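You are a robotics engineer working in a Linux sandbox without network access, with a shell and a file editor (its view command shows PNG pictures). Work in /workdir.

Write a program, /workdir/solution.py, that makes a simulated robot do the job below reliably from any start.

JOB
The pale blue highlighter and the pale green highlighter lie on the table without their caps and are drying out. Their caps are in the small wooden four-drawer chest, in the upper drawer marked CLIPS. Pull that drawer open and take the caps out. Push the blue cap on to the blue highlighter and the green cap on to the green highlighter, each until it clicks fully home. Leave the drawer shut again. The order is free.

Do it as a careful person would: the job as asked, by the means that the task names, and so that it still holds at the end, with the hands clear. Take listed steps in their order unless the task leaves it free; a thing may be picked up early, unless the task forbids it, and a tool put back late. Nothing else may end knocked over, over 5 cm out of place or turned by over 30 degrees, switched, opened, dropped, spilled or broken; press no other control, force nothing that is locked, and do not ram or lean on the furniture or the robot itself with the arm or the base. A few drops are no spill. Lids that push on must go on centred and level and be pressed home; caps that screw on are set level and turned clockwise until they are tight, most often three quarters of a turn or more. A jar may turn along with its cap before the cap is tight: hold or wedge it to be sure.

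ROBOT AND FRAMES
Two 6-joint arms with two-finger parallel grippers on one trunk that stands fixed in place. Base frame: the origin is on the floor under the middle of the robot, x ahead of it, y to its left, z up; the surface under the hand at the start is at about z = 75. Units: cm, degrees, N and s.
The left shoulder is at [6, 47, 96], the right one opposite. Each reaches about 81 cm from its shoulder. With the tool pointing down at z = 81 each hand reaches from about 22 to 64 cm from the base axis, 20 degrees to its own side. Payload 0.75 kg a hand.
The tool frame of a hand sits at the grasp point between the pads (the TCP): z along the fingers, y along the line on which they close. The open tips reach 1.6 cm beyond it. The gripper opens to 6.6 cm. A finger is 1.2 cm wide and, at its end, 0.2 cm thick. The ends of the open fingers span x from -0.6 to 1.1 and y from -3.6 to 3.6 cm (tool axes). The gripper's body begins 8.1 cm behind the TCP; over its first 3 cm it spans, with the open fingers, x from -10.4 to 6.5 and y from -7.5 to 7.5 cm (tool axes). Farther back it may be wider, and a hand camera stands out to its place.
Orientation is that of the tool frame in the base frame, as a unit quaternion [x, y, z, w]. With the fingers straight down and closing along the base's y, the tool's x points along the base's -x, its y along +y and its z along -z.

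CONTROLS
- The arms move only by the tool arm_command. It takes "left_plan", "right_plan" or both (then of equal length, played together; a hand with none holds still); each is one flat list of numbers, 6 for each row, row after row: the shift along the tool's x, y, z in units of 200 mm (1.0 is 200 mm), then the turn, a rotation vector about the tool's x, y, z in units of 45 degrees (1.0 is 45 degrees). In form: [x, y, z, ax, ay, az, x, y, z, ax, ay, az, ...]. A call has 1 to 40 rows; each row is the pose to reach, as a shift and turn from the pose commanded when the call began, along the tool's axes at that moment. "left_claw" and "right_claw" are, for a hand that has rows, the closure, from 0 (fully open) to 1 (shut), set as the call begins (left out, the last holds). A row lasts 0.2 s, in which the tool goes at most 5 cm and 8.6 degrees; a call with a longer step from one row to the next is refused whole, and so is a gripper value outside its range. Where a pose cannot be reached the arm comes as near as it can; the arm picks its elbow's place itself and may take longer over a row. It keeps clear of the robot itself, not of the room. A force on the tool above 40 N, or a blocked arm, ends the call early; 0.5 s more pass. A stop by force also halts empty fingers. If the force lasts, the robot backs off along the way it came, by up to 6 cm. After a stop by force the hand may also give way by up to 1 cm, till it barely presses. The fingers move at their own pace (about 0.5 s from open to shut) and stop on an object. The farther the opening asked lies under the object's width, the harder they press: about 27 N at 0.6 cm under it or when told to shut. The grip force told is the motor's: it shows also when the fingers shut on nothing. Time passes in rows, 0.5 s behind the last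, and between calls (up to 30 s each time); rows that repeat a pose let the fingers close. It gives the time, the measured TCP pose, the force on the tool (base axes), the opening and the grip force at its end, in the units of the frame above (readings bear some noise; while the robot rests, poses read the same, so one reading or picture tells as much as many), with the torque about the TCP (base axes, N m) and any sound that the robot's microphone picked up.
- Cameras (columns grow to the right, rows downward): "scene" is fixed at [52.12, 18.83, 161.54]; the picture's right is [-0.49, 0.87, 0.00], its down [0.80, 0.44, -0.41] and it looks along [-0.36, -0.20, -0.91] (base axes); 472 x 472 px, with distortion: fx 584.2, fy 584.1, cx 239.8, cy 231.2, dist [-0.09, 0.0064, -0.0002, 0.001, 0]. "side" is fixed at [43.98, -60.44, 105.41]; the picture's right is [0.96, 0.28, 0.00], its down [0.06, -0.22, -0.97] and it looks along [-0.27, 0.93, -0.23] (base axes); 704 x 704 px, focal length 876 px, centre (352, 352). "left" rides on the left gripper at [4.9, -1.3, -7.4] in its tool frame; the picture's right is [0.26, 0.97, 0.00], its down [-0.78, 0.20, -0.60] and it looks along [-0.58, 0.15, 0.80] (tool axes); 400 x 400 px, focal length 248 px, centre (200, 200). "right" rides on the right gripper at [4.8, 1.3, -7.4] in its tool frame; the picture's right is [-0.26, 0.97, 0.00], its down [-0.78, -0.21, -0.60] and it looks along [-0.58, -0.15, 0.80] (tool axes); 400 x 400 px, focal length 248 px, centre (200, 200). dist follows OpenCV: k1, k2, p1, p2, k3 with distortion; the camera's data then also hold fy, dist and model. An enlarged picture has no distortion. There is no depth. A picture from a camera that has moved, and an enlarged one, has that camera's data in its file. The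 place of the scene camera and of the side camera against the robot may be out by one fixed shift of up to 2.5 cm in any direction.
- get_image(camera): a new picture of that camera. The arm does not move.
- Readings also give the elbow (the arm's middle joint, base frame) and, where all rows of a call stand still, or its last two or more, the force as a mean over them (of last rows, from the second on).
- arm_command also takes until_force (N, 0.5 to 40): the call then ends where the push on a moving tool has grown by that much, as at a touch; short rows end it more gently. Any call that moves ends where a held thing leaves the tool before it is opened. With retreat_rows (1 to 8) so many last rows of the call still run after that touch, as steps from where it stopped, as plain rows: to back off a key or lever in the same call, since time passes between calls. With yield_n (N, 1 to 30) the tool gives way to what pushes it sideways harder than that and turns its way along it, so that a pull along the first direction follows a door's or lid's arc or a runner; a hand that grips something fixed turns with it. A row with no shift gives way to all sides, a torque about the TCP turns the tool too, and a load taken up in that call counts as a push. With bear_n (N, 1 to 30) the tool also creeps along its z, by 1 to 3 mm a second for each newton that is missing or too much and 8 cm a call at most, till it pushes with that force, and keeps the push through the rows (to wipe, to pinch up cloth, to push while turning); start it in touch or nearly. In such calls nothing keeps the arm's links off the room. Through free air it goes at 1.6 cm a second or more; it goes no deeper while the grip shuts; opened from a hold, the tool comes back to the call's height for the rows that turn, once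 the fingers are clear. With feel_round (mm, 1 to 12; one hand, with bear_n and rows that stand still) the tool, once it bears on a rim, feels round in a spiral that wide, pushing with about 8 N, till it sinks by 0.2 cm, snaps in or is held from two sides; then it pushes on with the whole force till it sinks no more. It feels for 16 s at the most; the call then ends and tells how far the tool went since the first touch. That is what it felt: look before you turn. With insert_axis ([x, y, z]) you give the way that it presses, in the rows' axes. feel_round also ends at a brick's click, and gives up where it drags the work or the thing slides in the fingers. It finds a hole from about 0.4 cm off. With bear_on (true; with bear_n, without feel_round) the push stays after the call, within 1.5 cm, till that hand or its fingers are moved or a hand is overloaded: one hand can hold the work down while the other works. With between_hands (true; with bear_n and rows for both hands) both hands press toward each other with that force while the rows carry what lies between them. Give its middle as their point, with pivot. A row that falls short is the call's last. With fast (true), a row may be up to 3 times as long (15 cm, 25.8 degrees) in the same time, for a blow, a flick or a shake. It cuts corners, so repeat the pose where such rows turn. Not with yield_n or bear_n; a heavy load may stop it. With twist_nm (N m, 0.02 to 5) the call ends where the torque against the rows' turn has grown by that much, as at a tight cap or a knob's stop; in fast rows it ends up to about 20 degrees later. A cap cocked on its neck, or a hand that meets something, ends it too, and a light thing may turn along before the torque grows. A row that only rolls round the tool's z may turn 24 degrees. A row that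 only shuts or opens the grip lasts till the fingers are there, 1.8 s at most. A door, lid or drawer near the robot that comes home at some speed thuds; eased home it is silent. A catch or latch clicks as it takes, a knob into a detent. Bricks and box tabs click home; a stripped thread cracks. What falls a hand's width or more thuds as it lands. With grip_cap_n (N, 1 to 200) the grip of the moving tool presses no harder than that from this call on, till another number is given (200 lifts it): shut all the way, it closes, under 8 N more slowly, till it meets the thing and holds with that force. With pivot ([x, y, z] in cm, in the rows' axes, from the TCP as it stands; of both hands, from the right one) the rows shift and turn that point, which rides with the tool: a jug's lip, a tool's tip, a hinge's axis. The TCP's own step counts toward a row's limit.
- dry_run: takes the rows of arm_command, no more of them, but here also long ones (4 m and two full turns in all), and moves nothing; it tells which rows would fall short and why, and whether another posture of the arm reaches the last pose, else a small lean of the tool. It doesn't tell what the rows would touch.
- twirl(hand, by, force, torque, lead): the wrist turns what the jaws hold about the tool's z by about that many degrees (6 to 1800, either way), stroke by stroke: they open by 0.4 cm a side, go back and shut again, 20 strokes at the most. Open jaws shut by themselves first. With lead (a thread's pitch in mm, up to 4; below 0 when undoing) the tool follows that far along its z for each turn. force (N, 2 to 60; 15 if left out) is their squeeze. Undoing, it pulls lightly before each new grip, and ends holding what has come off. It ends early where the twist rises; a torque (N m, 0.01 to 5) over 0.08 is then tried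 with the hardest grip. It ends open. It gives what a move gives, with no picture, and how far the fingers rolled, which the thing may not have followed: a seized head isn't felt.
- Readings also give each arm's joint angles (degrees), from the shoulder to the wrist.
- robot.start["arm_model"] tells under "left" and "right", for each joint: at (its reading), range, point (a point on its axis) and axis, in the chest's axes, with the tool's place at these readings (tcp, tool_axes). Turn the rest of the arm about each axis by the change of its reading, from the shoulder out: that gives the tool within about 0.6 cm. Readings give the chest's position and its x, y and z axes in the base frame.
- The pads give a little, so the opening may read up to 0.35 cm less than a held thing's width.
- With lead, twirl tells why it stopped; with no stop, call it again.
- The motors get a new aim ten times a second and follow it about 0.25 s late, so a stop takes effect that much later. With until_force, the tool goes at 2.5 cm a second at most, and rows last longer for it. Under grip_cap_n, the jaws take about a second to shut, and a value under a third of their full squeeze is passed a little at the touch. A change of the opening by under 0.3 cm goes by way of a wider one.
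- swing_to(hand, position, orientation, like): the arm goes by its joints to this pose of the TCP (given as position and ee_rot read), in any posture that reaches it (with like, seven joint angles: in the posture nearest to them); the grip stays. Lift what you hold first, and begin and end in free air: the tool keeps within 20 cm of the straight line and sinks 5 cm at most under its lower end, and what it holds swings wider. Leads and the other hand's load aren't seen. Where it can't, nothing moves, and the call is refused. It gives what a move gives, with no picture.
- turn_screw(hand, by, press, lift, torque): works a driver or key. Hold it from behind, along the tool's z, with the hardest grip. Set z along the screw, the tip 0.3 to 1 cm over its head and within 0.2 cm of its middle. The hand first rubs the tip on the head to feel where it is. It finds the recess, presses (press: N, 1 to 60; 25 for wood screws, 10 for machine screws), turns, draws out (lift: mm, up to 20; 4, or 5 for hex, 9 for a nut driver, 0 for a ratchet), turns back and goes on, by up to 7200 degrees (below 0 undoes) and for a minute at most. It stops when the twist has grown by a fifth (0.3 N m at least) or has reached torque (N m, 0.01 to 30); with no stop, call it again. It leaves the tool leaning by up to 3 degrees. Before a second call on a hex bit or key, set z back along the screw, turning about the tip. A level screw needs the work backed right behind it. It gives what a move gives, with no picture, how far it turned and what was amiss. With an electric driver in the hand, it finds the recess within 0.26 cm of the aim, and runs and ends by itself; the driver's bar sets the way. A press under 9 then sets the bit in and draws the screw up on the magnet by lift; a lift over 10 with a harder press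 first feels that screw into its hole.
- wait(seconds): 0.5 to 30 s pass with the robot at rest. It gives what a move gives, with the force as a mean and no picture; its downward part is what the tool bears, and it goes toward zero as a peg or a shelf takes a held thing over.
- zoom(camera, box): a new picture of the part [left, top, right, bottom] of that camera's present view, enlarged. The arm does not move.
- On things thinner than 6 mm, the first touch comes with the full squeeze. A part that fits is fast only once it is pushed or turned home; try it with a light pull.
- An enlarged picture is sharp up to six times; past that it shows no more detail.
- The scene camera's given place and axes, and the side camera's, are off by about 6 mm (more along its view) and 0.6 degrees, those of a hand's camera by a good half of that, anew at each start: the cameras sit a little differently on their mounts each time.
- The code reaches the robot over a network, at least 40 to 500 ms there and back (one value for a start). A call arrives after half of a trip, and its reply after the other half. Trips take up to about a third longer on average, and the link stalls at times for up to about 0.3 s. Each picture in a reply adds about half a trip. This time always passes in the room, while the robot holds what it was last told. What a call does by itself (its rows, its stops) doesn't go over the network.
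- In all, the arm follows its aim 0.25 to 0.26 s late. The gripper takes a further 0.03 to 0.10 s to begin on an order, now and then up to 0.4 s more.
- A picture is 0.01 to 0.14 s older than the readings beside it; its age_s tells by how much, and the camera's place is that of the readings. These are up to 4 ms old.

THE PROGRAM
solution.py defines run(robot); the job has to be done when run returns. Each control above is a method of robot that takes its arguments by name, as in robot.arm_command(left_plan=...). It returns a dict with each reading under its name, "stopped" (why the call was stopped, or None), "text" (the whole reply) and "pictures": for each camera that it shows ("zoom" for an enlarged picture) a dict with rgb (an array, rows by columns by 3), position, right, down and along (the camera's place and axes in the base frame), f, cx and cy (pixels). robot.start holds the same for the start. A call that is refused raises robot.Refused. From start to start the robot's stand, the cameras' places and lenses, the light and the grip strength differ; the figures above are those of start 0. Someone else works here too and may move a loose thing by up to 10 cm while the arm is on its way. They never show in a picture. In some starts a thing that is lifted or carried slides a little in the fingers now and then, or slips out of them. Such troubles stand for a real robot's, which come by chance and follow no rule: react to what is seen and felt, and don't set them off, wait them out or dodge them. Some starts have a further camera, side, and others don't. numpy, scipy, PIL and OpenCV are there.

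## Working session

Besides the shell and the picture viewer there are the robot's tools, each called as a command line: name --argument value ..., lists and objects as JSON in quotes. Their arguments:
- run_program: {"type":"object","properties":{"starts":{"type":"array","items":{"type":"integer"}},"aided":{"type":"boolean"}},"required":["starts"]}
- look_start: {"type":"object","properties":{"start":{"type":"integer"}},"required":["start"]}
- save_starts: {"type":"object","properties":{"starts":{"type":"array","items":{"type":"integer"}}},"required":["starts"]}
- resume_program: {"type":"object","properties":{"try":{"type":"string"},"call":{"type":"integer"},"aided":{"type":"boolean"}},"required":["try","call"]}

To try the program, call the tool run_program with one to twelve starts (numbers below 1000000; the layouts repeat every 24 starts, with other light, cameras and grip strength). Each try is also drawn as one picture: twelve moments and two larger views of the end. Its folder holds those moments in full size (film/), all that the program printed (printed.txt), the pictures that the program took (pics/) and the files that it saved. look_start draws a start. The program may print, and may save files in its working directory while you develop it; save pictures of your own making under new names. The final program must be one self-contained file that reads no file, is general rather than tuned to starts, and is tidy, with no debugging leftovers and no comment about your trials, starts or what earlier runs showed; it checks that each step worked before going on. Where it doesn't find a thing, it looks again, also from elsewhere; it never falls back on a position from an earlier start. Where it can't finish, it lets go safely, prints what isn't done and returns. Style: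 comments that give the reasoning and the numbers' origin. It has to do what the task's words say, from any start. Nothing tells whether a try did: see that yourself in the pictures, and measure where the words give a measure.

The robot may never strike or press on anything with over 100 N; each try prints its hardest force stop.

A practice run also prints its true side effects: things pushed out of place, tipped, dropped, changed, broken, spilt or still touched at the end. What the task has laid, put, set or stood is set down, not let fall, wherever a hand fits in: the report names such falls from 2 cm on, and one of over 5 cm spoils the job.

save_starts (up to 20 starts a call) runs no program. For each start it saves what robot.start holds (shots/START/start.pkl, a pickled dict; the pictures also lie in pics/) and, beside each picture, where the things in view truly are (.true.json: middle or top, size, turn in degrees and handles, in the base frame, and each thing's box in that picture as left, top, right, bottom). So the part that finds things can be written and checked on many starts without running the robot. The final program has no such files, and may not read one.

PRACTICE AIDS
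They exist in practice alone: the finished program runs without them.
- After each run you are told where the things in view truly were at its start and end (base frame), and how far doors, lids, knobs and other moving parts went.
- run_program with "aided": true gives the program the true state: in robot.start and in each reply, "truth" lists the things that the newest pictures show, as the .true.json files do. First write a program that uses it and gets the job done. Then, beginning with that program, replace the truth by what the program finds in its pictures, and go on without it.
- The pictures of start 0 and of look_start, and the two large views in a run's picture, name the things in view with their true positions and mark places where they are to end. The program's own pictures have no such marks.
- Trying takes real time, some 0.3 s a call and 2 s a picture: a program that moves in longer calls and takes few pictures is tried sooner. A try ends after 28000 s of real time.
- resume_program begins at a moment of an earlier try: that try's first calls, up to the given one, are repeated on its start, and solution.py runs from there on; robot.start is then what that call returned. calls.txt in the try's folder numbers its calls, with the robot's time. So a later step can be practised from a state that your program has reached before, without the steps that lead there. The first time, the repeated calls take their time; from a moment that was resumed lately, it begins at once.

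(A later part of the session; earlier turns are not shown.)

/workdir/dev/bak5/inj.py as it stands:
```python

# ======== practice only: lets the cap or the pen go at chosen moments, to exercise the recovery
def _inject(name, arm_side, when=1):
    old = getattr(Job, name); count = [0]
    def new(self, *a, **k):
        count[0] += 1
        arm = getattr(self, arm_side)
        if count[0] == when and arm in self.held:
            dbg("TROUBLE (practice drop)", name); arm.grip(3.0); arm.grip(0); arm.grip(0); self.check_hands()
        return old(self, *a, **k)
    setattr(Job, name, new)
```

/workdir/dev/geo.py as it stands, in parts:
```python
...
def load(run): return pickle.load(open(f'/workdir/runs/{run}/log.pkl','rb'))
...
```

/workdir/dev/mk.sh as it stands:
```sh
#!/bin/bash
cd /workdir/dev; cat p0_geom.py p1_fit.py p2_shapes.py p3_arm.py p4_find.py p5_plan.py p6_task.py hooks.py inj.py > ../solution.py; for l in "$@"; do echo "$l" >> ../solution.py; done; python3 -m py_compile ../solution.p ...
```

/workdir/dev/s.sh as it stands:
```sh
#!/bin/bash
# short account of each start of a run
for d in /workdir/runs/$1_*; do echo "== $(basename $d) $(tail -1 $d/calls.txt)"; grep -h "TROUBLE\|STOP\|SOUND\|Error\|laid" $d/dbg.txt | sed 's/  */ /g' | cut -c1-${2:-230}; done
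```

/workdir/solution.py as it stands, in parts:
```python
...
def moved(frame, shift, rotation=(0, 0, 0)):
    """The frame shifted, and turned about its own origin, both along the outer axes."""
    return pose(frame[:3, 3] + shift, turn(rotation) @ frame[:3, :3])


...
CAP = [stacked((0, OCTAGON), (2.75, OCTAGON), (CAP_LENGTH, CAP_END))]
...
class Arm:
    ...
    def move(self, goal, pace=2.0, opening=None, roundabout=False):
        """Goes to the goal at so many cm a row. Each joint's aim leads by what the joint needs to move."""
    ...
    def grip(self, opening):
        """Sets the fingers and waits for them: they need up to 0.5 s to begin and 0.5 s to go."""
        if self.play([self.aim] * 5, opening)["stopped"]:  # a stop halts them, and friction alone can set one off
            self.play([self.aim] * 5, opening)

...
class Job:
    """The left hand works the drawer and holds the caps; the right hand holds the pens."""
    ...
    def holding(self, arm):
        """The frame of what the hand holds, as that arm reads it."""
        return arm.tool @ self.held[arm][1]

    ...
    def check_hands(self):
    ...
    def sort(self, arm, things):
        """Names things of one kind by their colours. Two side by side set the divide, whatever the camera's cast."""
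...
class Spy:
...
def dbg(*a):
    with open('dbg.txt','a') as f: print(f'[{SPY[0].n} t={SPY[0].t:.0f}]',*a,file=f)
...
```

run_program --starts '[1007,1008,200,201,202,203,204,205,206,207,208,209]' --aided true

```text
start 1007: the program ran to its end; ended at 508 s after 276 calls; force stops 0; side effects: none; picture: runs/037_start1007/film.png
truly, at the start (base frame, cm): clips drawer middle [44.8, 5.6, 85.0], slid to 0.03 (shut 0.0, open 11.0); highlighter middle [33.0, -14.4, 75.6], turned -90.0 degrees; highlighter middle [43.0, -14.4, 75.6], turned -90.0 degrees; dial middle [46.0, 17.2, 94.8], turned to 0.0 degrees (shut 0.0, open 355.0); trinket dish middle [46.0, 6.7, 91.2], turned -90.0 degrees; timer middle [46.0, 17.2, 91.7], turned -90.0 degrees; tapes drawer middle [44.7, 17.8, 85.0], slid to 0.04 (shut 0.0, open 11.0); desk chest middle [46.0, 11.7, 82.5], turned -90.0 degrees; badges drawer middle [44.8, 5.6, 77.8], slid to 0.0 (shut 0.0, open 11.0); erasers drawer middle [44.8, 17.8, 77.8], slid to 0.0 (shut 0.0, open 11.0); zebra bookmark middle [58.3, -17.2, 76.5], turned -90.0 degrees; wrapped craft mat middle [58.1, -28.9, 75.1], turned -91.0 degrees; bird bookmark middle [60.2, -11.6, 76.5], turned -90.0 degrees; glitter pen middle [61.8, -24.2, 75.6], turned 180.0 degrees; wrapped notebook middle [62.4, -15.1, 75.8], turned -90.0 degrees; bear sticky note pack middle [57.6, -38.0, 75.2], turned -90.0 degrees
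truly, at the end (base frame, cm): clips drawer middle [44.6, 5.6, 85.0], slid to 0.0 (shut 0.0, open 11.0); highlighter middle [33.2, -15.6, 75.6], turned -2.0 degrees; highlighter middle [43.3, -15.6, 75.6], turned 179.0 degrees; trinket dish middle [45.8, 6.7, 91.2], turned -90.0 degrees; timer middle [45.8, 17.2, 91.7], turned -90.0 degrees; dial middle [45.8, 17.2, 94.8], turned to 0.0 degrees (shut 0.0, open 355.0); desk chest middle [45.8, 11.7, 82.5], turned -90.0 degrees; tapes drawer middle [44.5, 17.8, 85.0], slid to 0.04 (shut 0.0, open 11.0); badges drawer middle [44.6, 5.6, 77.8], slid to 0.03 (shut 0.0, open 11.0); erasers drawer middle [44.6, 17.8, 77.8], slid to 0.02 (shut 0.0, open 11.0); highlighter cap middle [33.4, -10.2, 75.6], turned -2.0 degrees; zebra bookmark middle [58.3, -17.2, 76.5], turned -90.0 degrees; highlighter cap middle [43.4, -10.2, 75.6], turned 178.0 degrees; bird bookmark middle [60.2, -11.6, 76.5], turned -90.0 degrees; wrapped notebook middle [62.4, -15.1, 75.8], turned -90.0 degrees; wrapped craft mat middle [58.1, -28.9, 75.1], turned -91.0 degrees
truly, parts that move: clips drawer slides from 0 (shut) to 110 (open) mm: 0.3 at the start, -0 to 108.8 on the way, 0 at the end; dial turns from 0 (shut) to 355 (open) degrees: 0 at the start, 0 to 0 on the way, 0 at the end; tapes drawer slides from 0 (shut) to 110 (open) mm: 0.4 at the start, 0.4 to 0.5 on the way, 0.4 at the end; badges drawer slides from 0 (shut) to 110 (open) mm: 0 at the start, 0 to 0.3 on the way, 0.3 at the end; erasers drawer slides from 0 (shut) to 110 (open) mm: 0 at the start, 0 to 0.2 on the way, 0.2 at the end
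Both caps are on and the drawer is shut.

start 1008: the program ran to its end; ended at 616 s after 331 calls; force stops 0; side effects: none; picture: runs/037_start1008/film.png
truly, at the start (base frame, cm): clips drawer middle [44.7, 15.7, 85.0], slid to 0.03 (shut 0.0, open 11.0); highlighter middle [33.0, -4.3, 75.6], turned -90.0 degrees; highlighter middle [43.0, -4.3, 75.6], turned -90.0 degrees; dial middle [46.0, 27.2, 94.8], turned to 0.0 degrees (shut 0.0, open 355.0); timer middle [46.0, 27.2, 91.7], turned -90.0 degrees; trinket dish middle [46.0, 16.8, 91.2], turned -90.0 degrees; tapes drawer middle [44.7, 27.9, 85.0], slid to 0.04 (shut 0.0, open 11.0); desk chest middle [46.0, 21.7, 82.5], turned -90.0 degrees; erasers drawer middle [44.8, 27.8, 77.8], slid to 0.0 (shut 0.0, open 11.0); badges drawer middle [44.8, 15.6, 77.8], slid to 0.0 (shut 0.0, open 11.0); zebra bookmark middle [58.3, -7.1, 76.5], turned -90.0 degrees; bird bookmark middle [60.2, -1.5, 76.5], turned -90.0 degrees; wrapped craft mat middle [58.1, -18.9, 75.1], turned -91.0 degrees; wrapped notebook middle [62.4, -5.1, 75.8], turned -90.0 degrees; glitter pen middle [61.8, -14.2, 75.6], turned 180.0 degrees; tape dispenser middle [66.0, 21.5, 78.6], turned -4.0 degrees
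truly, at the end (base frame, cm): clips drawer middle [44.8, 15.7, 85.0], slid to 0.0 (shut 0.0, open 11.0); highlighter middle [33.0, -5.5, 75.6], turned -2.0 degrees; highlighter middle [42.8, -5.6, 75.6], turned 0.0 degrees; trinket dish middle [45.9, 16.8, 91.2], turned -90.0 degrees; timer middle [45.9, 27.2, 91.7], turned -90.0 degrees; dial middle [45.9, 27.2, 94.8], turned to 0.0 degrees (shut 0.0, open 355.0); desk chest middle [45.9, 21.8, 82.5], turned -90.0 degrees; tapes drawer middle [44.7, 27.9, 85.0], slid to 0.03 (shut 0.0, open 11.0); badges drawer middle [44.8, 15.7, 77.8], slid to 0.01 (shut 0.0, open 11.0); erasers drawer middle [44.7, 27.9, 77.8], slid to 0.0 (shut 0.0, open 11.0); highlighter cap middle [33.2, -0.2, 75.6], turned -2.0 degrees; highlighter cap middle [42.9, -0.2, 75.6], turned 0.0 degrees; zebra bookmark middle [58.3, -7.1, 76.5], turned -90.0 degrees; bird bookmark middle [60.2, -1.5, 76.5], turned -90.0 degrees; wrapped notebook middle [62.4, -5.1, 75.8], turned -90.0 degrees; glitter pen middle [61.8, -14.2, 75.6], turned 180.0 degrees
truly, parts that move: clips drawer slides from 0 (shut) to 110 (open) mm: 0.3 at the start, -0 to 110 on the way, 0 at the end; dial turns from 0 (shut) to 355 (open) degrees: 0 at the start, 0 to 0 on the way, 0 at the end; tapes drawer slides from 0 (shut) to 110 (open) mm: 0.4 at the start, 0.3 to 0.4 on the way, 0.3 at the end; erasers drawer slides from 0 (shut) to 110 (open) mm: 0 at the start, 0 to 0 on the way, 0 at the end; badges drawer slides from 0 (shut) to 110 (open) mm: 0 at the start, 0 to 0.1 on the way, 0.1 at the end
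Setback: it slipped out of the right hand.
Setback: it slipped out of the right hand.
Both caps are on and the drawer is shut.

start 200: the program ran to its end; ended at 453 s after 261 calls; force stops 0; side effects: none; picture: runs/037_start200/film.png
truly, at the start (base frame, cm): clips drawer middle [44.8, 5.6, 85.0], slid to 0.03 (shut 0.0, open 11.0); highlighter middle [33.0, -14.4, 75.6], turned -90.0 degrees; highlighter middle [43.0, -14.4, 75.6], turned -90.0 degrees; dial middle [46.0, 17.2, 94.8], turned to 0.0 degrees (shut 0.0, open 355.0); trinket dish middle [46.0, 6.7, 91.2], turned -90.0 degrees; timer middle [46.0, 17.2, 91.7], turned -90.0 degrees; tapes drawer middle [44.7, 17.8, 85.0], slid to 0.04 (shut 0.0, open 11.0); desk chest middle [46.0, 11.7, 82.5], turned -90.0 degrees; badges drawer middle [44.8, 5.6, 77.8], slid to 0.0 (shut 0.0, open 11.0); erasers drawer middle [44.8, 17.8, 77.8], slid to 0.0 (shut 0.0, open 11.0); zebra bookmark middle [58.3, -17.2, 76.5], turned -90.0 degrees; bird bookmark middle [60.2, -11.6, 76.5], turned -90.0 degrees; wrapped craft mat middle [58.1, -28.9, 75.1], turned -91.0 degrees; wrapped notebook middle [62.4, -15.1, 75.8], turned -90.0 degrees; glitter pen middle [61.8, -24.2, 75.6], turned 180.0 degrees; pencil middle [64.2, -23.2, 75.4], turned -180.0 degrees
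truly, at the end (base frame, cm): clips drawer middle [44.8, 5.6, 85.0], slid to 0.0 (shut 0.0, open 11.0); highlighter middle [33.2, -15.6, 75.6], turned 1.0 degrees; highlighter middle [43.5, -15.3, 75.6], turned -3.0 degrees; trinket dish middle [46.0, 6.7, 91.2], turned -90.0 degrees; timer middle [45.9, 17.2, 91.7], turned -90.0 degrees; dial middle [45.9, 17.2, 94.8], turned to 0.0 degrees (shut 0.0, open 355.0); desk chest middle [46.0, 11.7, 82.5], turned -90.0 degrees; tapes drawer middle [44.7, 17.8, 85.0], slid to 0.03 (shut 0.0, open 11.0); badges drawer middle [44.8, 5.6, 77.8], slid to 0.0 (shut 0.0, open 11.0); erasers drawer middle [44.8, 17.8, 77.8], slid to 0.0 (shut 0.0, open 11.0); highlighter cap middle [33.1, -10.2, 75.6], turned 2.0 degrees; highlighter cap middle [43.5, -9.9, 75.6], turned 4.0 degrees; zebra bookmark middle [58.3, -17.2, 76.5], turned -90.0 degrees; bird bookmark middle [60.2, -11.6, 76.5], turned -90.0 degrees; wrapped craft mat middle [58.1, -28.9, 75.1], turned -91.0 degrees; wrapped notebook middle [62.4, -15.1, 75.8], turned -90.0 degrees
truly, parts that move: clips drawer slides from 0 (shut) to 110 (open) mm: 0.3 at the start, -0 to 107.9 on the way, 0 at the end; dial turns from 0 (shut) to 355 (open) degrees: 0 at the start, 0 to 0 on the way, 0 at the end; tapes drawer slides from 0 (shut) to 110 (open) mm: 0.4 at the start, 0.3 to 0.4 on the way, 0.3 at the end; badges drawer slides from 0 (shut) to 110 (open) mm: 0 at the start, 0 to 0 on the way, 0 at the end; erasers drawer slides from 0 (shut) to 110 (open) mm: 0 at the start, 0 to 0 on the way, 0 at the end
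Both caps are on and the drawer is shut.

start 201: the program ran to its end; ended at 472 s after 320 calls; force stops 0; side effects: none; picture: runs/037_start201/film.png
truly, at the start (base frame, cm): clips drawer middle [44.7, 10.7, 85.0], slid to 0.03 (shut 0.0, open 11.0); highlighter middle [33.0, -9.3, 75.6], turned -90.0 degrees; highlighter middle [43.0, -9.3, 75.6], turned -90.0 degrees; dial middle [46.0, 22.2, 94.8], turned to 0.0 degrees (shut 0.0, open 355.0); timer middle [46.0, 22.2, 91.7], turned -90.0 degrees; trinket dish middle [46.0, 11.8, 91.2], turned -90.0 degrees; tapes drawer middle [44.7, 22.9, 85.0], slid to 0.04 (shut 0.0, open 11.0); desk chest middle [46.0, 16.7, 82.5], turned -90.0 degrees; badges drawer middle [44.8, 10.6, 77.8], slid to 0.0 (shut 0.0, open 11.0); zebra bookmark middle [58.3, -12.1, 76.5], turned -90.0 degrees; erasers drawer middle [44.8, 22.8, 77.8], slid to 0.0 (shut 0.0, open 11.0); bird bookmark middle [60.2, -6.5, 76.5], turned -90.0 degrees; wrapped craft mat middle [58.1, -23.9, 75.1], turned -91.0 degrees; wrapped notebook middle [62.4, -10.1, 75.8], turned -90.0 degrees; glitter pen middle [61.8, -19.2, 75.6], turned 180.0 degrees; pencil middle [64.2, -18.2, 75.4], turned -180.0 degrees
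truly, at the end (base frame, cm): clips drawer middle [44.7, 10.6, 85.0], slid to 0.0 (shut 0.0, open 11.0); highlighter middle [33.2, -10.6, 75.6], turned -3.0 degrees; highlighter middle [43.1, -10.8, 75.6], turned -1.0 degrees; trinket dish middle [45.8, 11.7, 91.2], turned -89.0 degrees; timer middle [45.7, 22.1, 91.7], turned -90.0 degrees; dial middle [45.7, 22.1, 94.8], turned to 0.0 degrees (shut 0.0, open 355.0); desk chest middle [45.8, 16.7, 82.5], turned -89.0 degrees; tapes drawer middle [44.5, 22.8, 85.0], slid to 0.05 (shut 0.0, open 11.0); badges drawer middle [44.7, 10.6, 77.8], slid to 0.01 (shut 0.0, open 11.0); erasers drawer middle [44.5, 22.8, 77.8], slid to 0.02 (shut 0.0, open 11.0); highlighter cap middle [33.4, -5.2, 75.6], turned -2.0 degrees; highlighter cap middle [43.2, -5.5, 75.6], turned -1.0 degrees; zebra bookmark middle [58.3, -12.1, 76.5], turned -90.0 degrees; bird bookmark middle [60.2, -6.5, 76.5], turned -90.0 degrees; wrapped notebook middle [62.4, -10.1, 75.8], turned -90.0 degrees; glitter pen middle [61.8, -19.2, 75.6], turned 180.0 degrees
truly, parts that move: clips drawer slides from 0 (shut) to 110 (open) mm: 0.3 at the start, -0 to 110 on the way, 0 at the end; dial turns from 0 (shut) to 355 (open) degrees: 0 at the start, 0 to 0 on the way, 0 at the end; tapes drawer slides from 0 (shut) to 110 (open) mm: 0.4 at the start, 0.3 to 0.5 on the way, 0.5 at the end; badges drawer slides from 0 (shut) to 110 (open) mm: 0 at the start, 0 to 0.1 on the way, 0.1 at the end; erasers drawer slides from 0 (shut) to 110 (open) mm: 0 at the start, 0 to 0.2 on the way, 0.2 at the end
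Both caps are on and the drawer is shut.

start 202: the program ran to its end; ended at 456 s after 280 calls; force stops 0; side effects: none; picture: runs/037_start202/film.png
truly, at the start (base frame, cm): clips drawer middle [44.7, 15.7, 85.0], slid to 0.03 (shut 0.0, open 11.0); highlighter middle [33.0, -4.3, 75.6], turned -90.0 degrees; highlighter middle [43.0, -4.3, 75.6], turned -90.0 degrees; dial middle [46.0, 27.2, 94.8], turned to 0.0 degrees (shut 0.0, open 355.0); timer middle [46.0, 27.2, 91.7], turned -90.0 degrees; tapes drawer middle [44.7, 27.9, 85.0], slid to 0.04 (shut 0.0, open 11.0); trinket dish middle [46.0, 16.8, 91.2], turned -90.0 degrees; desk chest middle [46.0, 21.7, 82.5], turned -90.0 degrees; erasers drawer middle [44.8, 27.8, 77.8], slid to 0.0 (shut 0.0, open 11.0); badges drawer middle [44.8, 15.6, 77.8], slid to 0.0 (shut 0.0, open 11.0); rubber stamp middle [55.0, 54.0, 78.9], turned -90.0 degrees; zebra bookmark middle [58.3, -7.1, 76.5], turned -90.0 degrees; bird bookmark middle [60.2, -1.5, 76.5], turned -90.0 degrees; wrapped craft mat middle [58.1, -18.9, 75.1], turned -91.0 degrees; letter scale tare button middle [62.9, 52.5, 76.9], slid to -0.0 (shut 0.0, open 0.2); wrapped notebook middle [62.4, -5.1, 75.8], turned -90.0 degrees
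truly, at the end (base frame, cm): clips drawer middle [44.8, 15.6, 85.0], slid to 0.0 (shut 0.0, open 11.0); highlighter middle [32.8, -5.5, 75.6], turned -179.0 degrees; highlighter middle [42.9, -5.5, 75.6], turned -1.0 degrees; trinket dish middle [46.0, 16.7, 91.2], turned -90.0 degrees; timer middle [46.0, 27.2, 91.7], turned -90.0 degrees; dial middle [46.0, 27.2, 94.8], turned to 0.0 degrees (shut 0.0, open 355.0); desk chest middle [46.0, 21.7, 82.5], turned -90.0 degrees; tapes drawer middle [44.8, 27.8, 85.0], slid to 0.04 (shut 0.0, open 11.0); badges drawer middle [44.8, 15.6, 77.8], slid to 0.02 (shut 0.0, open 11.0); erasers drawer middle [44.8, 27.8, 77.8], slid to 0.0 (shut 0.0, open 11.0); highlighter cap middle [32.8, -0.2, 75.6], turned 179.0 degrees; zebra bookmark middle [58.3, -7.1, 76.5], turned -90.0 degrees; highlighter cap middle [42.9, -0.1, 75.6], turned 0.0 degrees; bird bookmark middle [60.2, -1.5, 76.5], turned -90.0 degrees; wrapped notebook middle [62.4, -5.1, 75.8], turned -90.0 degrees; glitter pen middle [61.8, -14.2, 75.6], turned 180.0 degrees
truly, parts that move: clips drawer slides from 0 (shut) to 110 (open) mm: 0.3 at the start, -0 to 109.7 on the way, 0 at the end; dial turns from 0 (shut) to 355 (open) degrees: 0 at the start, 0 to 0 on the way, 0 at the end; tapes drawer slides from 0 (shut) to 110 (open) mm: 0.4 at the start, 0.4 to 0.5 on the way, 0.4 at the end; erasers drawer slides from 0 (shut) to 110 (open) mm: 0 at the start, 0 to 0 on the way, 0 at the end; badges drawer slides from 0 (shut) to 110 (open) mm: 0 at the start, 0 to 0.2 on the way, 0.2 at the end; letter scale tare button slides from 0 (shut) to 2 (open) mm: -0 at the start, -0 to -0 on the way, -0 at the end
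Both caps are on and the drawer is shut.

start 203: the program ran to its end; ended at 469 s after 323 calls; force stops 0; side effects: none; picture: runs/037_start203/film.png
truly, at the start (base frame, cm): clips drawer middle [39.8, 10.6, 85.0], slid to 0.03 (shut 0.0, open 11.0); highlighter middle [28.0, -9.4, 75.6], turned -90.0 degrees; highlighter middle [38.0, -9.4, 75.6], turned -90.0 degrees; dial middle [41.0, 22.2, 94.8], turned to 0.0 degrees (shut 0.0, open 355.0); timer middle [41.0, 22.2, 91.7], turned -90.0 degrees; trinket dish middle [41.0, 11.7, 91.2], turned -90.0 degrees; tapes drawer middle [39.8, 22.8, 85.0], slid to 0.04 (shut 0.0, open 11.0); desk chest middle [41.0, 16.7, 82.5], turned -90.0 degrees; erasers drawer middle [39.8, 22.8, 77.8], slid to 0.0 (shut 0.0, open 11.0); badges drawer middle [39.8, 10.6, 77.8], slid to 0.0 (shut 0.0, open 11.0); tape dispenser middle [61.0, 16.5, 78.6], turned -4.0 degrees; zebra bookmark middle [53.3, -12.2, 76.5], turned -90.0 degrees; bird bookmark middle [55.2, -6.6, 76.5], turned -90.0 degrees; rubber stamp middle [50.0, 49.0, 78.9], turned -90.0 degrees; wrapped craft mat middle [53.1, -23.9, 75.1], turned -91.0 degrees; wrapped notebook middle [57.4, -10.1, 75.8], turned -90.0 degrees
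truly, at the end (base frame, cm): clips drawer middle [39.7, 10.6, 85.0], slid to 0.0 (shut 0.0, open 11.0); highlighter middle [33.3, -10.6, 75.6], turned 0.0 degrees; highlighter middle [38.1, -10.8, 75.6], turned 0.0 degrees; trinket dish middle [40.9, 11.7, 91.2], turned -90.0 degrees; timer middle [40.8, 22.1, 91.7], turned -89.0 degrees; dial middle [40.8, 22.1, 94.8], turned to 0.0 degrees (shut 0.0, open 355.0); desk chest middle [40.9, 16.7, 82.5], turned -90.0 degrees; tapes drawer middle [39.6, 22.8, 85.0], slid to 0.05 (shut 0.0, open 11.0); badges drawer middle [39.7, 10.6, 77.8], slid to 0.0 (shut 0.0, open 11.0); erasers drawer middle [39.6, 22.8, 77.8], slid to 0.02 (shut 0.0, open 11.0); highlighter cap middle [33.3, -5.2, 75.6], turned 1.0 degrees; highlighter cap middle [38.2, -5.5, 75.6], turned 0.0 degrees; zebra bookmark middle [53.3, -12.2, 76.5], turned -90.0 degrees; bird bookmark middle [55.2, -6.6, 76.5], turned -90.0 degrees; wrapped notebook middle [57.4, -10.1, 75.8], turned -90.0 degrees; glitter pen middle [56.8, -19.2, 75.6], turned 180.0 degrees
truly, parts that move: clips drawer slides from 0 (shut) to 110 (open) mm: 0.3 at the start, -0 to 109.8 on the way, 0 at the end; dial turns from 0 (shut) to 355 (open) degrees: 0 at the start, 0 to 0 on the way, 0 at the end; tapes drawer slides from 0 (shut) to 110 (open) mm: 0.4 at the start, 0.4 to 0.5 on the way, 0.5 at the end; erasers drawer slides from 0 (shut) to 110 (open) mm: 0 at the start, 0 to 0.2 on the way, 0.2 at the end; badges drawer slides from 0 (shut) to 110 (open) mm: 0 at the start, 0 to 0 on the way, 0 at the end
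Setback: it is no longer where it was seen.
Both caps are on and the drawer is shut.

start 204: the program ran to its end; ended at 456 s after 278 calls; force stops 0; side effects: none; picture: runs/037_start204/film.png
truly, at the start (base frame, cm): clips drawer middle [49.7, 10.7, 85.0], slid to 0.03 (shut 0.0, open 11.0); highlighter middle [38.0, -9.3, 75.6], turned -90.0 degrees; highlighter middle [48.0, -9.3, 75.6], turned -90.0 degrees; dial middle [51.0, 22.2, 94.8], turned to 0.0 degrees (shut 0.0, open 355.0); timer middle [51.0, 22.2, 91.7], turned -90.0 degrees; trinket dish middle [51.0, 11.8, 91.2], turned -90.0 degrees; tapes drawer middle [49.7, 22.9, 85.0], slid to 0.04 (shut 0.0, open 11.0); desk chest middle [51.0, 16.7, 82.5], turned -90.0 degrees; erasers drawer middle [49.8, 22.8, 77.8], slid to 0.0 (shut 0.0, open 11.0); badges drawer middle [49.8, 10.6, 77.8], slid to 0.0 (shut 0.0, open 11.0); tape dispenser middle [71.0, 16.5, 78.6], turned -4.0 degrees
truly, at the end (base frame, cm): clips drawer middle [50.0, 10.5, 85.0], slid to 0.0 (shut 0.0, open 11.0); highlighter middle [38.2, -10.3, 75.6], turned -1.0 degrees; highlighter middle [48.0, -10.5, 75.6], turned -1.0 degrees; trinket dish middle [51.1, 11.6, 91.2], turned -89.0 degrees; timer middle [50.9, 22.1, 91.7], turned -89.0 degrees; dial middle [50.9, 22.1, 94.8], turned to 0.0 degrees (shut 0.0, open 355.0); desk chest middle [51.0, 16.6, 82.5], turned -89.0 degrees; tapes drawer middle [49.7, 22.7, 85.0], slid to 0.04 (shut 0.0, open 11.0); badges drawer middle [50.0, 10.5, 77.8], slid to 0.0 (shut 0.0, open 11.0); erasers drawer middle [49.8, 22.7, 77.8], slid to 0.01 (shut 0.0, open 11.0); highlighter cap middle [38.2, -5.0, 75.6], turned 0.0 degrees; highlighter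 cap middle [48.1, -5.2, 75.6], turned -1.0 degrees; zebra bookmark middle [63.3, -12.1, 76.5], turned -90.0 degrees; bird bookmark middle [65.2, -6.5, 76.5], turned -90.0 degrees; wrapped notebook middle [67.4, -10.1, 75.8], turned -90.0 degrees; glitter pen middle [66.8, -19.2, 75.6], turned 180.0 degrees
truly, parts that move: clips drawer slides from 0 (shut) to 110 (open) mm: 0.3 at the start, -0 to 110 on the way, 0 at the end; dial turns from 0 (shut) to 355 (open) degrees: 0 at the start, 0 to 0 on the way, 0 at the end; tapes drawer slides from 0 (shut) to 110 (open) mm: 0.4 at the start, 0.4 to 0.4 on the way, 0.4 at the end; erasers drawer slides from 0 (shut) to 110 (open) mm: 0 at the start, 0 to 0.1 on the way, 0.1 at the end; badges drawer slides from 0 (shut) to 110 (open) mm: 0 at the start, 0 to 0 on the way, 0 at the end
Both caps are on and the drawer is shut.

start 205: the program ran to its end; ended at 427 s after 308 calls; force stops 0; side effects: none; picture: runs/037_start205/film.png
truly, at the start (base frame, cm): clips drawer middle [44.7, 5.7, 85.0], slid to 0.03 (shut 0.0, open 11.0); highlighter middle [33.0, -14.3, 75.6], turned -90.0 degrees; highlighter middle [43.0, -14.3, 75.6], turned -90.0 degrees; dial middle [46.0, 17.2, 94.8], turned to 0.0 degrees (shut 0.0, open 355.0); timer middle [46.0, 17.2, 91.7], turned -90.0 degrees; trinket dish middle [46.0, 6.8, 91.2], turned -90.0 degrees; tapes drawer middle [44.7, 17.9, 85.0], slid to 0.04 (shut 0.0, open 11.0); desk chest middle [46.0, 11.7, 82.5], turned -90.0 degrees; erasers drawer middle [44.8, 17.8, 77.8], slid to 0.0 (shut 0.0, open 11.0); badges drawer middle [44.8, 5.6, 77.8], slid to 0.0 (shut 0.0, open 11.0); tape dispenser middle [66.0, 11.5, 78.6], turned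 -4.0 degrees; bird bookmark middle [60.2, -11.5, 76.5], turned -90.0 degrees; zebra bookmark middle [58.3, -17.1, 76.5], turned -90.0 degrees; rubber stamp middle [55.0, 44.0, 78.9], turned -90.0 degrees
truly, at the end (base frame, cm): clips drawer middle [44.8, 5.6, 85.0], slid to 0.0 (shut 0.0, open 11.0); highlighter middle [33.2, -15.8, 75.6], turned -175.0 degrees; highlighter middle [42.8, -15.6, 75.6], turned 3.0 degrees; trinket dish middle [45.9, 6.7, 91.2], turned -90.0 degrees; timer middle [45.9, 17.2, 91.7], turned -90.0 degrees; dial middle [45.9, 17.2, 94.8], turned to 0.0 degrees (shut 0.0, open 355.0); desk chest middle [45.9, 11.7, 82.5], turned -90.0 degrees; tapes drawer middle [44.7, 17.8, 85.0], slid to 0.04 (shut 0.0, open 11.0); badges drawer middle [44.7, 5.6, 77.8], slid to 0.04 (shut 0.0, open 11.0); erasers drawer middle [44.8, 17.8, 77.8], slid to 0.01 (shut 0.0, open 11.0); highlighter cap middle [32.7, -10.4, 75.6], turned -176.0 degrees; highlighter cap middle [42.5, -10.2, 75.6], turned 3.0 degrees; zebra bookmark middle [58.3, -17.1, 76.5], turned -90.0 degrees; bird bookmark middle [60.2, -11.5, 76.5], turned -90.0 degrees; wrapped notebook middle [62.4, -15.1, 75.8], turned -90.0 degrees; glitter pen middle [61.8, -24.2, 75.6], turned 180.0 degrees
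truly, parts that move: clips drawer slides from 0 (shut) to 110 (open) mm: 0.3 at the start, -0 to 109.8 on the way, 0 at the end; dial turns from 0 (shut) to 355 (open) degrees: 0 at the start, 0 to 0 on the way, 0 at the end; tapes drawer slides from 0 (shut) to 110 (open) mm: 0.4 at the start, 0.4 to 0.4 on the way, 0.4 at the end; erasers drawer slides from 0 (shut) to 110 (open) mm: 0 at the start, 0 to 0.1 on the way, 0.1 at the end; badges drawer slides from 0 (shut) to 110 (open) mm: 0 at the start, 0 to 0.4 on the way, 0.4 at the end
Both caps are on and the drawer is shut.

start 206: the program ran to its end; ended at 467 s after 277 calls; force stops 0; side effects: none; picture: runs/037_start206/film.png
truly, at the start (base frame, cm): clips drawer middle [44.7, 10.7, 85.0], slid to 0.03 (shut 0.0, open 11.0); highlighter middle [33.0, -9.3, 75.6], turned -90.0 degrees; highlighter middle [43.0, -9.3, 75.6], turned -90.0 degrees; dial middle [46.0, 22.2, 94.8], turned to 0.0 degrees (shut 0.0, open 355.0); timer middle [46.0, 22.2, 91.7], turned -90.0 degrees; tapes drawer middle [44.7, 22.9, 85.0], slid to 0.04 (shut 0.0, open 11.0); trinket dish middle [46.0, 11.8, 91.2], turned -90.0 degrees; desk chest middle [46.0, 16.7, 82.5], turned -90.0 degrees; erasers drawer middle [44.8, 22.8, 77.8], slid to 0.0 (shut 0.0, open 11.0); badges drawer middle [44.8, 10.6, 77.8], slid to 0.0 (shut 0.0, open 11.0); tape dispenser middle [66.0, 16.5, 78.6], turned -4.0 degrees; rubber stamp middle [55.0, 49.0, 78.9], turned -90.0 degrees; ink pad middle [75.0, 26.6, 75.8], turned -90.0 degrees; zebra bookmark middle [58.3, -12.1, 76.5], turned -90.0 degrees; ink pad middle [75.0, 38.2, 75.8], turned -90.0 degrees; bird bookmark middle [60.2, -6.5, 76.5], turned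 -90.0 degrees
truly, at the end (base frame, cm): clips drawer middle [44.7, 10.6, 85.0], slid to 0.0 (shut 0.0, open 11.0); highlighter middle [33.3, -10.9, 75.6], turned 0.0 degrees; highlighter middle [43.1, -10.4, 75.6], turned 0.0 degrees; trinket dish middle [45.9, 11.7, 91.2], turned -90.0 degrees; timer middle [45.8, 22.2, 91.7], turned -90.0 degrees; dial middle [45.8, 22.2, 94.8], turned to 0.0 degrees (shut 0.0, open 355.0); desk chest middle [45.9, 16.7, 82.5], turned -90.0 degrees; tapes drawer middle [44.6, 22.8, 85.0], slid to 0.04 (shut 0.0, open 11.0); badges drawer middle [44.7, 10.6, 77.8], slid to 0.0 (shut 0.0, open 11.0); erasers drawer middle [44.6, 22.8, 77.8], slid to 0.03 (shut 0.0, open 11.0); highlighter cap middle [33.3, -5.5, 75.6], turned 1.0 degrees; highlighter cap middle [43.1, -5.0, 75.6], turned 0.0 degrees; zebra bookmark middle [58.3, -12.1, 76.5], turned -90.0 degrees; bird bookmark middle [60.2, -6.5, 76.5], turned -90.0 degrees; wrapped notebook middle [62.4, -10.1, 75.8], turned -90.0 degrees; wrapped craft mat middle [58.1, -23.9, 75.1], turned -91.0 degrees
truly, parts that move: clips drawer slides from 0 (shut) to 110 (open) mm: 0.3 at the start, -0 to 109.3 on the way, 0 at the end; dial turns from 0 (shut) to 355 (open) degrees: 0 at the start, 0 to 0 on the way, 0 at the end; tapes drawer slides from 0 (shut) to 110 (open) mm: 0.4 at the start, 0.4 to 0.4 on the way, 0.4 at the end; erasers drawer slides from 0 (shut) to 110 (open) mm: 0 at the start, 0 to 0.3 on the way, 0.3 at the end; badges drawer slides from 0 (shut) to 110 (open) mm: 0 at the start, 0 to 0 on the way, 0 at the end
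Both caps are on and the drawer is shut.

start 207: the program ran to its end; ended at 455 s after 301 calls; force stops 0; side effects: none; picture: runs/037_start207/film.png
truly, at the start (base frame, cm): clips drawer middle [44.7, 15.7, 85.0], slid to 0.03 (shut 0.0, open 11.0); highlighter middle [33.0, -4.3, 75.6], turned -90.0 degrees; highlighter middle [43.0, -4.3, 75.6], turned -90.0 degrees; dial middle [46.0, 27.2, 94.8], turned to 0.0 degrees (shut 0.0, open 355.0); trinket dish middle [46.0, 16.8, 91.2], turned -90.0 degrees; timer middle [46.0, 27.2, 91.7], turned -90.0 degrees; tapes drawer middle [44.7, 27.9, 85.0], slid to 0.04 (shut 0.0, open 11.0); desk chest middle [46.0, 21.7, 82.5], turned -90.0 degrees; badges drawer middle [44.8, 15.6, 77.8], slid to 0.0 (shut 0.0, open 11.0); erasers drawer middle [44.8, 27.8, 77.8], slid to 0.0 (shut 0.0, open 11.0); tape dispenser middle [66.0, 21.5, 78.6], turned -4.0 degrees; bird bookmark middle [60.2, -1.5, 76.5], turned -90.0 degrees; zebra bookmark middle [58.3, -7.1, 76.5], turned -90.0 degrees
truly, at the end (base frame, cm): clips drawer middle [44.9, 15.6, 85.0], slid to 0.0 (shut 0.0, open 11.0); highlighter middle [32.9, -5.6, 75.6], turned -3.0 degrees; highlighter middle [43.2, -5.7, 75.6], turned -2.0 degrees; trinket dish middle [46.1, 16.7, 91.2], turned -89.0 degrees; timer middle [45.9, 27.2, 91.7], turned -89.0 degrees; dial middle [45.9, 27.2, 94.8], turned to 0.0 degrees (shut 0.0, open 355.0); desk chest middle [46.0, 21.7, 82.5], turned -89.0 degrees; tapes drawer middle [44.7, 27.8, 85.0], slid to 0.02 (shut 0.0, open 11.0); badges drawer middle [44.9, 15.6, 77.8], slid to 0.0 (shut 0.0, open 11.0); erasers drawer middle [44.7, 27.8, 77.8], slid to 0.0 (shut 0.0, open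 11.0); highlighter cap middle [33.1, -0.3, 75.6], turned -2.0 degrees; zebra bookmark middle [58.3, -7.1, 76.5], turned -90.0 degrees; highlighter cap middle [43.4, -0.3, 75.6], turned -1.0 degrees; bird bookmark middle [60.2, -1.5, 76.5], turned -90.0 degrees; wrapped notebook middle [62.4, -5.1, 75.8], turned -90.0 degrees; glitter pen middle [61.8, -14.2, 75.6], turned 180.0 degrees
truly, parts that move: clips drawer slides from 0 (shut) to 110 (open) mm: 0.3 at the start, -0 to 110 on the way, 0 at the end; dial turns from 0 (shut) to 355 (open) degrees: 0 at the start, 0 to 0 on the way, 0 at the end; tapes drawer slides from 0 (shut) to 110 (open) mm: 0.4 at the start, 0.2 to 0.4 on the way, 0.2 at the end; badges drawer slides from 0 (shut) to 110 (open) mm: 0 at the start, 0 to 0 on the way, 0 at the end; erasers drawer slides from 0 (shut) to 110 (open) mm: 0 at the start, 0 to 0 on the way, 0 at the end
Both caps are on and the drawer is shut.

start 208: the program ran to its end; ended at 511 s after 352 calls; force stops 0; side effects: none; picture: runs/037_start208/film.png
truly, at the start (base frame, cm): clips drawer middle [39.8, 10.6, 85.0], slid to 0.03 (shut 0.0, open 11.0); highlighter middle [28.0, -9.4, 75.6], turned -90.0 degrees; highlighter middle [38.0, -9.4, 75.6], turned -90.0 degrees; dial middle [41.0, 22.2, 94.8], turned to 0.0 degrees (shut 0.0, open 355.0); timer middle [41.0, 22.2, 91.7], turned -90.0 degrees; tapes drawer middle [39.8, 22.8, 85.0], slid to 0.04 (shut 0.0, open 11.0); trinket dish middle [41.0, 11.7, 91.2], turned -90.0 degrees; desk chest middle [41.0, 16.7, 82.5], turned -90.0 degrees; erasers drawer middle [39.8, 22.8, 77.8], slid to 0.0 (shut 0.0, open 11.0); badges drawer middle [39.8, 10.6, 77.8], slid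 to 0.0 (shut 0.0, open 11.0); tape dispenser middle [61.0, 16.5, 78.6], turned -4.0 degrees; zebra bookmark middle [53.3, -12.2, 76.5], turned -90.0 degrees; rubber stamp middle [50.0, 49.0, 78.9], turned -90.0 degrees; bird bookmark middle [55.2, -6.6, 76.5], turned -90.0 degrees; wrapped craft mat middle [53.1, -23.9, 75.1], turned -91.0 degrees; wrapped notebook middle [57.4, -10.1, 75.8], turned -90.0 degrees
truly, at the end (base frame, cm): clips drawer middle [39.4, 10.7, 85.0], slid to 0.0 (shut 0.0, open 11.0); highlighter middle [26.6, -5.6, 75.6], turned -2.0 degrees; highlighter middle [37.5, -10.8, 75.6], turned -2.0 degrees; trinket dish middle [40.6, 11.8, 91.2], turned -91.0 degrees; timer middle [40.9, 22.2, 91.7], turned -92.0 degrees; dial middle [40.9, 22.2, 94.8], turned to 0.0 degrees (shut 0.0, open 355.0); desk chest middle [40.8, 16.7, 82.5], turned -91.0 degrees; badges drawer middle [39.4, 10.7, 77.8], slid to 0.05 (shut 0.0, open 11.0); tapes drawer middle [39.7, 22.9, 85.0], slid to 0.02 (shut 0.0, open 11.0); highlighter cap middle [26.7, -0.3, 75.6], turned -1.0 degrees; erasers drawer middle [39.8, 22.9, 77.8], slid to 0.0 (shut 0.0, open 11.0); highlighter cap middle [37.7, -5.5, 75.6], turned -1.0 degrees; zebra bookmark middle [53.3, -12.2, 76.5], turned -90.0 degrees; bird bookmark middle [55.2, -6.6, 76.5], turned -90.0 degrees; wrapped notebook middle [57.4, -10.1, 75.8], turned -90.0 degrees; glitter pen middle [56.8, -19.2, 75.6], turned 180.0 degrees
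truly, parts that move: clips drawer slides from 0 (shut) to 110 (open) mm: 0.3 at the start, -0 to 108.5 on the way, 0 at the end; dial turns from 0 (shut) to 355 (open) degrees: 0 at the start, 0 to 0 on the way, 0 at the end; tapes drawer slides from 0 (shut) to 110 (open) mm: 0.4 at the start, 0.2 to 0.4 on the way, 0.2 at the end; erasers drawer slides from 0 (shut) to 110 (open) mm: 0 at the start, 0 to 0 on the way, 0 at the end; badges drawer slides from 0 (shut) to 110 (open) mm: 0 at the start, 0 to 0.5 on the way, 0.5 at the end
Setback: it is no longer where it was seen.
Both caps are on and the drawer is shut.

start 209: the program ran to its end; ended at 441 s after 317 calls; force stops 0; side effects: none; picture: runs/037_start209/film.png
truly, at the start (base frame, cm): clips drawer middle [49.8, 10.6, 85.0], slid to 0.03 (shut 0.0, open 11.0); highlighter middle [38.0, -9.4, 75.6], turned -90.0 degrees; highlighter middle [48.0, -9.4, 75.6], turned -90.0 degrees; dial middle [51.0, 22.2, 94.8], turned to 0.0 degrees (shut 0.0, open 355.0); trinket dish middle [51.0, 11.7, 91.2], turned -90.0 degrees; timer middle [51.0, 22.2, 91.7], turned -90.0 degrees; tapes drawer middle [49.8, 22.8, 85.0], slid to 0.04 (shut 0.0, open 11.0); desk chest middle [51.0, 16.7, 82.5], turned -90.0 degrees; badges drawer middle [49.8, 10.6, 77.8], slid to 0.0 (shut 0.0, open 11.0); erasers drawer middle [49.8, 22.8, 77.8], slid to 0.0 (shut 0.0, open 11.0); zebra bookmark middle [63.3, -12.2, 76.5], turned -90.0 degrees; bird bookmark middle [65.2, -6.6, 76.5], turned -90.0 degrees; wrapped craft mat middle [63.1, -23.9, 75.1], turned -91.0 degrees; wrapped notebook middle [67.4, -10.1, 75.8], turned -90.0 degrees; glitter pen middle [66.8, -19.2, 75.6], turned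 180.0 degrees
truly, at the end (base frame, cm): clips drawer middle [49.7, 10.5, 85.0], slid to 0.0 (shut 0.0, open 11.0); highlighter middle [37.8, -10.6, 75.6], turned -5.0 degrees; highlighter middle [48.2, -10.4, 75.6], turned 178.0 degrees; trinket dish middle [50.9, 11.6, 91.2], turned -89.0 degrees; timer middle [50.7, 22.1, 91.7], turned -89.0 degrees; dial middle [50.7, 22.1, 94.8], turned to 0.0 degrees (shut 0.0, open 355.0); desk chest middle [50.8, 16.6, 82.5], turned -89.0 degrees; tapes drawer middle [49.5, 22.7, 85.0], slid to 0.04 (shut 0.0, open 11.0); badges drawer middle [49.8, 10.5, 77.8], slid to 0.0 (shut 0.0, open 11.0); erasers drawer middle [49.5, 22.7, 77.8], slid to 0.01 (shut 0.0, open 11.0); highlighter cap middle [38.2, -5.2, 75.6], turned -2.0 degrees; zebra bookmark middle [63.3, -12.2, 76.5], turned -90.0 degrees; highlighter cap middle [48.4, -5.1, 75.6], turned 177.0 degrees; bird bookmark middle [65.2, -6.6, 76.5], turned -90.0 degrees; wrapped notebook middle [67.4, -10.1, 75.8], turned -90.0 degrees; glitter pen middle [66.8, -19.2, 75.6], turned 180.0 degrees
truly, parts that move: clips drawer slides from 0 (shut) to 110 (open) mm: 0.3 at the start, -0 to 110 on the way, 0 at the end; dial turns from 0 (shut) to 355 (open) degrees: 0 at the start, 0 to 0 on the way, 0 at the end; tapes drawer slides from 0 (shut) to 110 (open) mm: 0.4 at the start, 0.4 to 0.4 on the way, 0.4 at the end; badges drawer slides from 0 (shut) to 110 (open) mm: 0 at the start, 0 to 0 on the way, 0 at the end; erasers drawer slides from 0 (shut) to 110 (open) mm: 0 at the start, 0 to 0.1 on the way, 0.1 at the end
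Both caps are on and the drawer is shut.
```

```bash
cd /workdir; cp dev/final_036.py solution.py; dev/s.sh 037 120 | grep -v "laid\|snap" ; cat > dev/t70.py <<'E'
import pickle,glob,sys,re,numpy as np
for d in sorted(glob.glob(f'/workdir/runs/{sys.argv[1]}_start*')):
    st,L=pickle.load(open(d+'/log.pkl','rb')); D=open(d+'/dbg.txt').read().split('\n')
    tags=[(int(m.group(1)),m.group(2)) for l in D for m in [re.match(r'\[(\d+) t=\d+\]\s+(\w+)',l)] if m]
    out=[]
    for n,(k,a,r) in enumerate(L,1):
        for s in('left','right'):
            if s+'_contact_force' in r:
                f=np.linalg.norm(r[s+'_contact_force']); out.append((f,n,s))
    out.sort(reverse=True); seen=[];txt=''
    for f,n,s in out:
        if all(abs(n-m)>8 for m in seen) and len(seen)<3:
            seen.append(n); txt+=f' {f:.0f}N {s[0]} #{n} after {[t for m,t in tags if m<n and t not in("travel","SOUND")][-1]};'
    print(d[-9:],txt,'joints',sum(t=='joint' for _,t in tags),'force',re.findall(r'force (\d+)',open(d+'/dbg.txt').read()))
E
python3 dev/t70.py 037
```

```text
== 037_start1007 276 507.7 s get_image
== 037_start1008 331 615.2 s get_image
[68 t=132] STOP stopped in row 1 (right hand): the held thing left the tool; the commanded pose is now the measured one
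[68 t=132] TROUBLE it slipped out of the right hand [[33.0, -4.2, 75.6, 87.0, 90], [43.0, -4.3, 75.6, -90.0, 90], [35.0,
[88 t=164] TROUBLE it slipped out of the right hand [[32.6, -4.4, 75.6, 87.0, 90], [43.0, -4.3, 75.6, -90.0, 90], [35.0,
[89 t=166] STOP stopped (right hand): the held thing left the tool; the commanded pose is now the measured one
== 037_start200 261 452.9 s get_image
== 037_start201 320 472.0 s get_image
[315 t=467] SOUND heard thud
== 037_start202 280 456.0 s get_image
== 037_start203 323 468.9 s get_image
[57 t=78] TROUBLE it is no longer where it was seen [[33.1, -9.5, 75.6, -14.0, 90], [38.0, -9.4, 75.6, -90.0, 90], [30.0
== 037_start204 278 455.4 s get_image
== 037_start205 308 427.3 s get_image
== 037_start206 277 466.6 s get_image
== 037_start207 301 455.3 s get_image
== 037_start208 352 510.6 s get_image
[57 t=77] TROUBLE it is no longer where it was seen [[26.8, -4.0, 75.6, -154.0, 90], [38.0, -9.4, 75.6, -90.0, 90], [29.
== 037_start209 317 441.4 s get_image
start1007  24N r #250 after held; 24N l #231 after joint; 24N r #138 after held; joints 15 force ['12', '12']
start1008  26N r #297 after joint; 24N r #71 after TROUBLE; 24N r #195 after laid; joints 14 force ['12', '6']
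_start200  27N r #136 after held; 27N l #256 after chest; 26N l #120 after joint; joints 14 force ['12', '6']
_start201  29N l #277 after force; 29N l #146 after force; 25N l #242 after meet; joints 18 force ['12', '12']
_start202  27N r #257 after put; 24N l #132 after force; 22N r #154 after laid; joints 15 force ['12', '12']
_start203  31N l #267 after joint; 30N l #239 after joint; 30N l #279 after force; joints 23 force ['6', '12']
_start204  28N r #256 after put; 24N l #273 after chest; 23N l #124 after force; joints 14 force ['12', '12']
_start205  24N l #158 after force; 23N r #173 after held; 22N l #303 after chest; joints 18 force ['12', '12']
_start206  35N l #231 after joint; 27N l #124 after joint; 24N l #221 after joint; joints 14 force ['12', '12']
_start207  30N r #278 after put; 26N l #234 after joint; 26N l #248 after joint; joints 20 force ['12', '12']
_start208  25N l #310 after force; 25N l #174 after chest; 23N r #188 after held; joints 15 force ['12', '12']
_start209  35N l #261 after joint; 34N l #280 after joint; 34N l #151 after joint; joints 23 force ['12', '12']
```

```bash
cd /workdir; for d in runs/02[0-9]_* runs/03[0-2]_* runs/037_*; do [ -f $d/dbg.txt ] || continue; if grep -q "practice drop" $d/dbg.txt; then k=INJ; else k=nat; fi; n=$(grep -c "slipped out" $d/dbg.txt); if [ $n -gt 0 ]; then echo "$(basename $d) $k $(tail -1 $d/printed.txt | cut -c1-22) :: $(grep -v 'travel\|STOP\|SOUND\|miss' $d/dbg.txt | grep -B1 'slipped out' | grep -v '^--' | sed 's/\[\([0-9]*\) t=[0-9]*\] */\1 /' | awk '{ if ($2=="TROUBLE" && $3=="it") printf "[%s %s]  ", $1,$8; else printf "%s:%s>", $1,$2}')"; fi; done; ls runs | cut -d_ -f1 | uniq -c | tail -18 | tr '\n' ' '
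```

```text
020_start4 nat Trying again, since th :: 71:grip>[73 left]  
021_start1 nat Trying again, since it :: 74:shut>[75 right]  94:shut>[95 right]  114:shut>[115 right]  134:shut>[135 right]  
021_start4 nat Trying again, since it :: 59:shut>[60 right]  
027_start0 INJ Both caps are on and t :: 93:TROUBLE>[96 left]  
027_start1 INJ Not done: the blue hig :: 98:TROUBLE>[101 left]  
027_start2 INJ Both caps are on and t :: 89:TROUBLE>[92 left]  
027_start3 INJ Both caps are on and t :: 93:TROUBLE>[96 left]  [100 right]  431:meet>[432 right]  
028_start1 INJ Both caps are on and t :: 92:TROUBLE>[95 left]  
028_start13 INJ Both caps are on and t :: 105:TROUBLE>[108 left]  
028_start2 INJ Not done: the blue hig :: 107:TROUBLE>[110 left]  
028_start3 INJ Both caps are on and t :: 101:TROUBLE>[104 left]  262:shut>[263 right]  
028_start4 INJ Not done: the blue hig :: 88:TROUBLE>[91 left]  
029_start13 INJ Not done: the blue hig :: 98:TROUBLE>[101 left]  
029_start2 INJ Both caps are on and t :: 91:TROUBLE>[94 left]  
029_start3 INJ Not done: the blue hig :: 94:TROUBLE>[97 left]  
029_start4 INJ Both caps are on and t :: 101:TROUBLE>[104 left]  309:meet>[310 right]  440:meet>[441 right]  
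029_start6 INJ Both caps are on and t :: 88:TROUBLE>[91 left]  
029_start7 INJ Not done: the blue hig :: 88:TROUBLE>[91 left]  166:meet>[167 right]  
032_start129 nat Not done: the green hi :: 521:shut>[522 right]  
037_start1008 nat Both caps are on and t :: 67:grip>[68 right]  87:shut>[88 right]  
      4 020       2 021       8 022       1 023       5 024       6 025       8 026       4 027       5 028       6 029      12 030      12 031      12 032       1 033       1 034       1 035      12 036      12 037 
```

```bash
cd /workdir/dev; cat >> inj.py <<'E'

def _drop_on_lift(when, height):
    old = Job.take_hold; count = [0]
    def new(self, arm, thing, opening, way):
        old(self, arm, thing, opening, way)
        if arm is self.left and thing.shape is CAP:
            count[0] += 1
            if count[0] == when:
                self.origins[arm] = self.holding(arm)
                arm.move(moved(arm.tool, way * height), 1.0)
                dbg("TROUBLE (practice drop) on lift", height); arm.grip(2.2); arm.grip(0); arm.grip(0)
                arm.move(moved(arm.tool, way * max(7 - height, 0.1)), 1.0); self.check_hands()
    Job.take_hold = new

def _pick_case(tag, cases):
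    for k in range(99):
        try: os.close(os.open(f'/tmp/case_{tag}_{k}', os.O_CREAT | os.O_EXCL)); break
        except FileExistsError: pass
    open('case.txt', 'w').write(cases[k % len(cases)]); exec(cases[k % len(cases)])

def _cases(tag, cases):
    old = Spy.__init__
    def init(s, r): old(s, r); _pick_case(tag, cases)
    Spy.__init__ = init
E
rm -f /tmp/case_*; ./mk.sh '_cases("a", ["_drop_on_lift(1,3)","_drop_on_lift(2,3)","_inject(\"greet\",\"left\")","_inject(\"press_home\",\"left\")","_drop_on_lift(1,5)","_drop_on_lift(2,5)","_inject(\"lay_back\",\"right\")","_inject(\"press_home\",\"right\")","_drop_on_lift(1,2)","_inject(\"greet\",\"right\",2)"])'; tail -1 ../solution.py | cut -c1-80
```

```text
2090 ../solution.py
_cases("a", ["_drop_on_lift(1,3)","_drop_on_lift(2,3)","_inject(\"greet\",\"left
```

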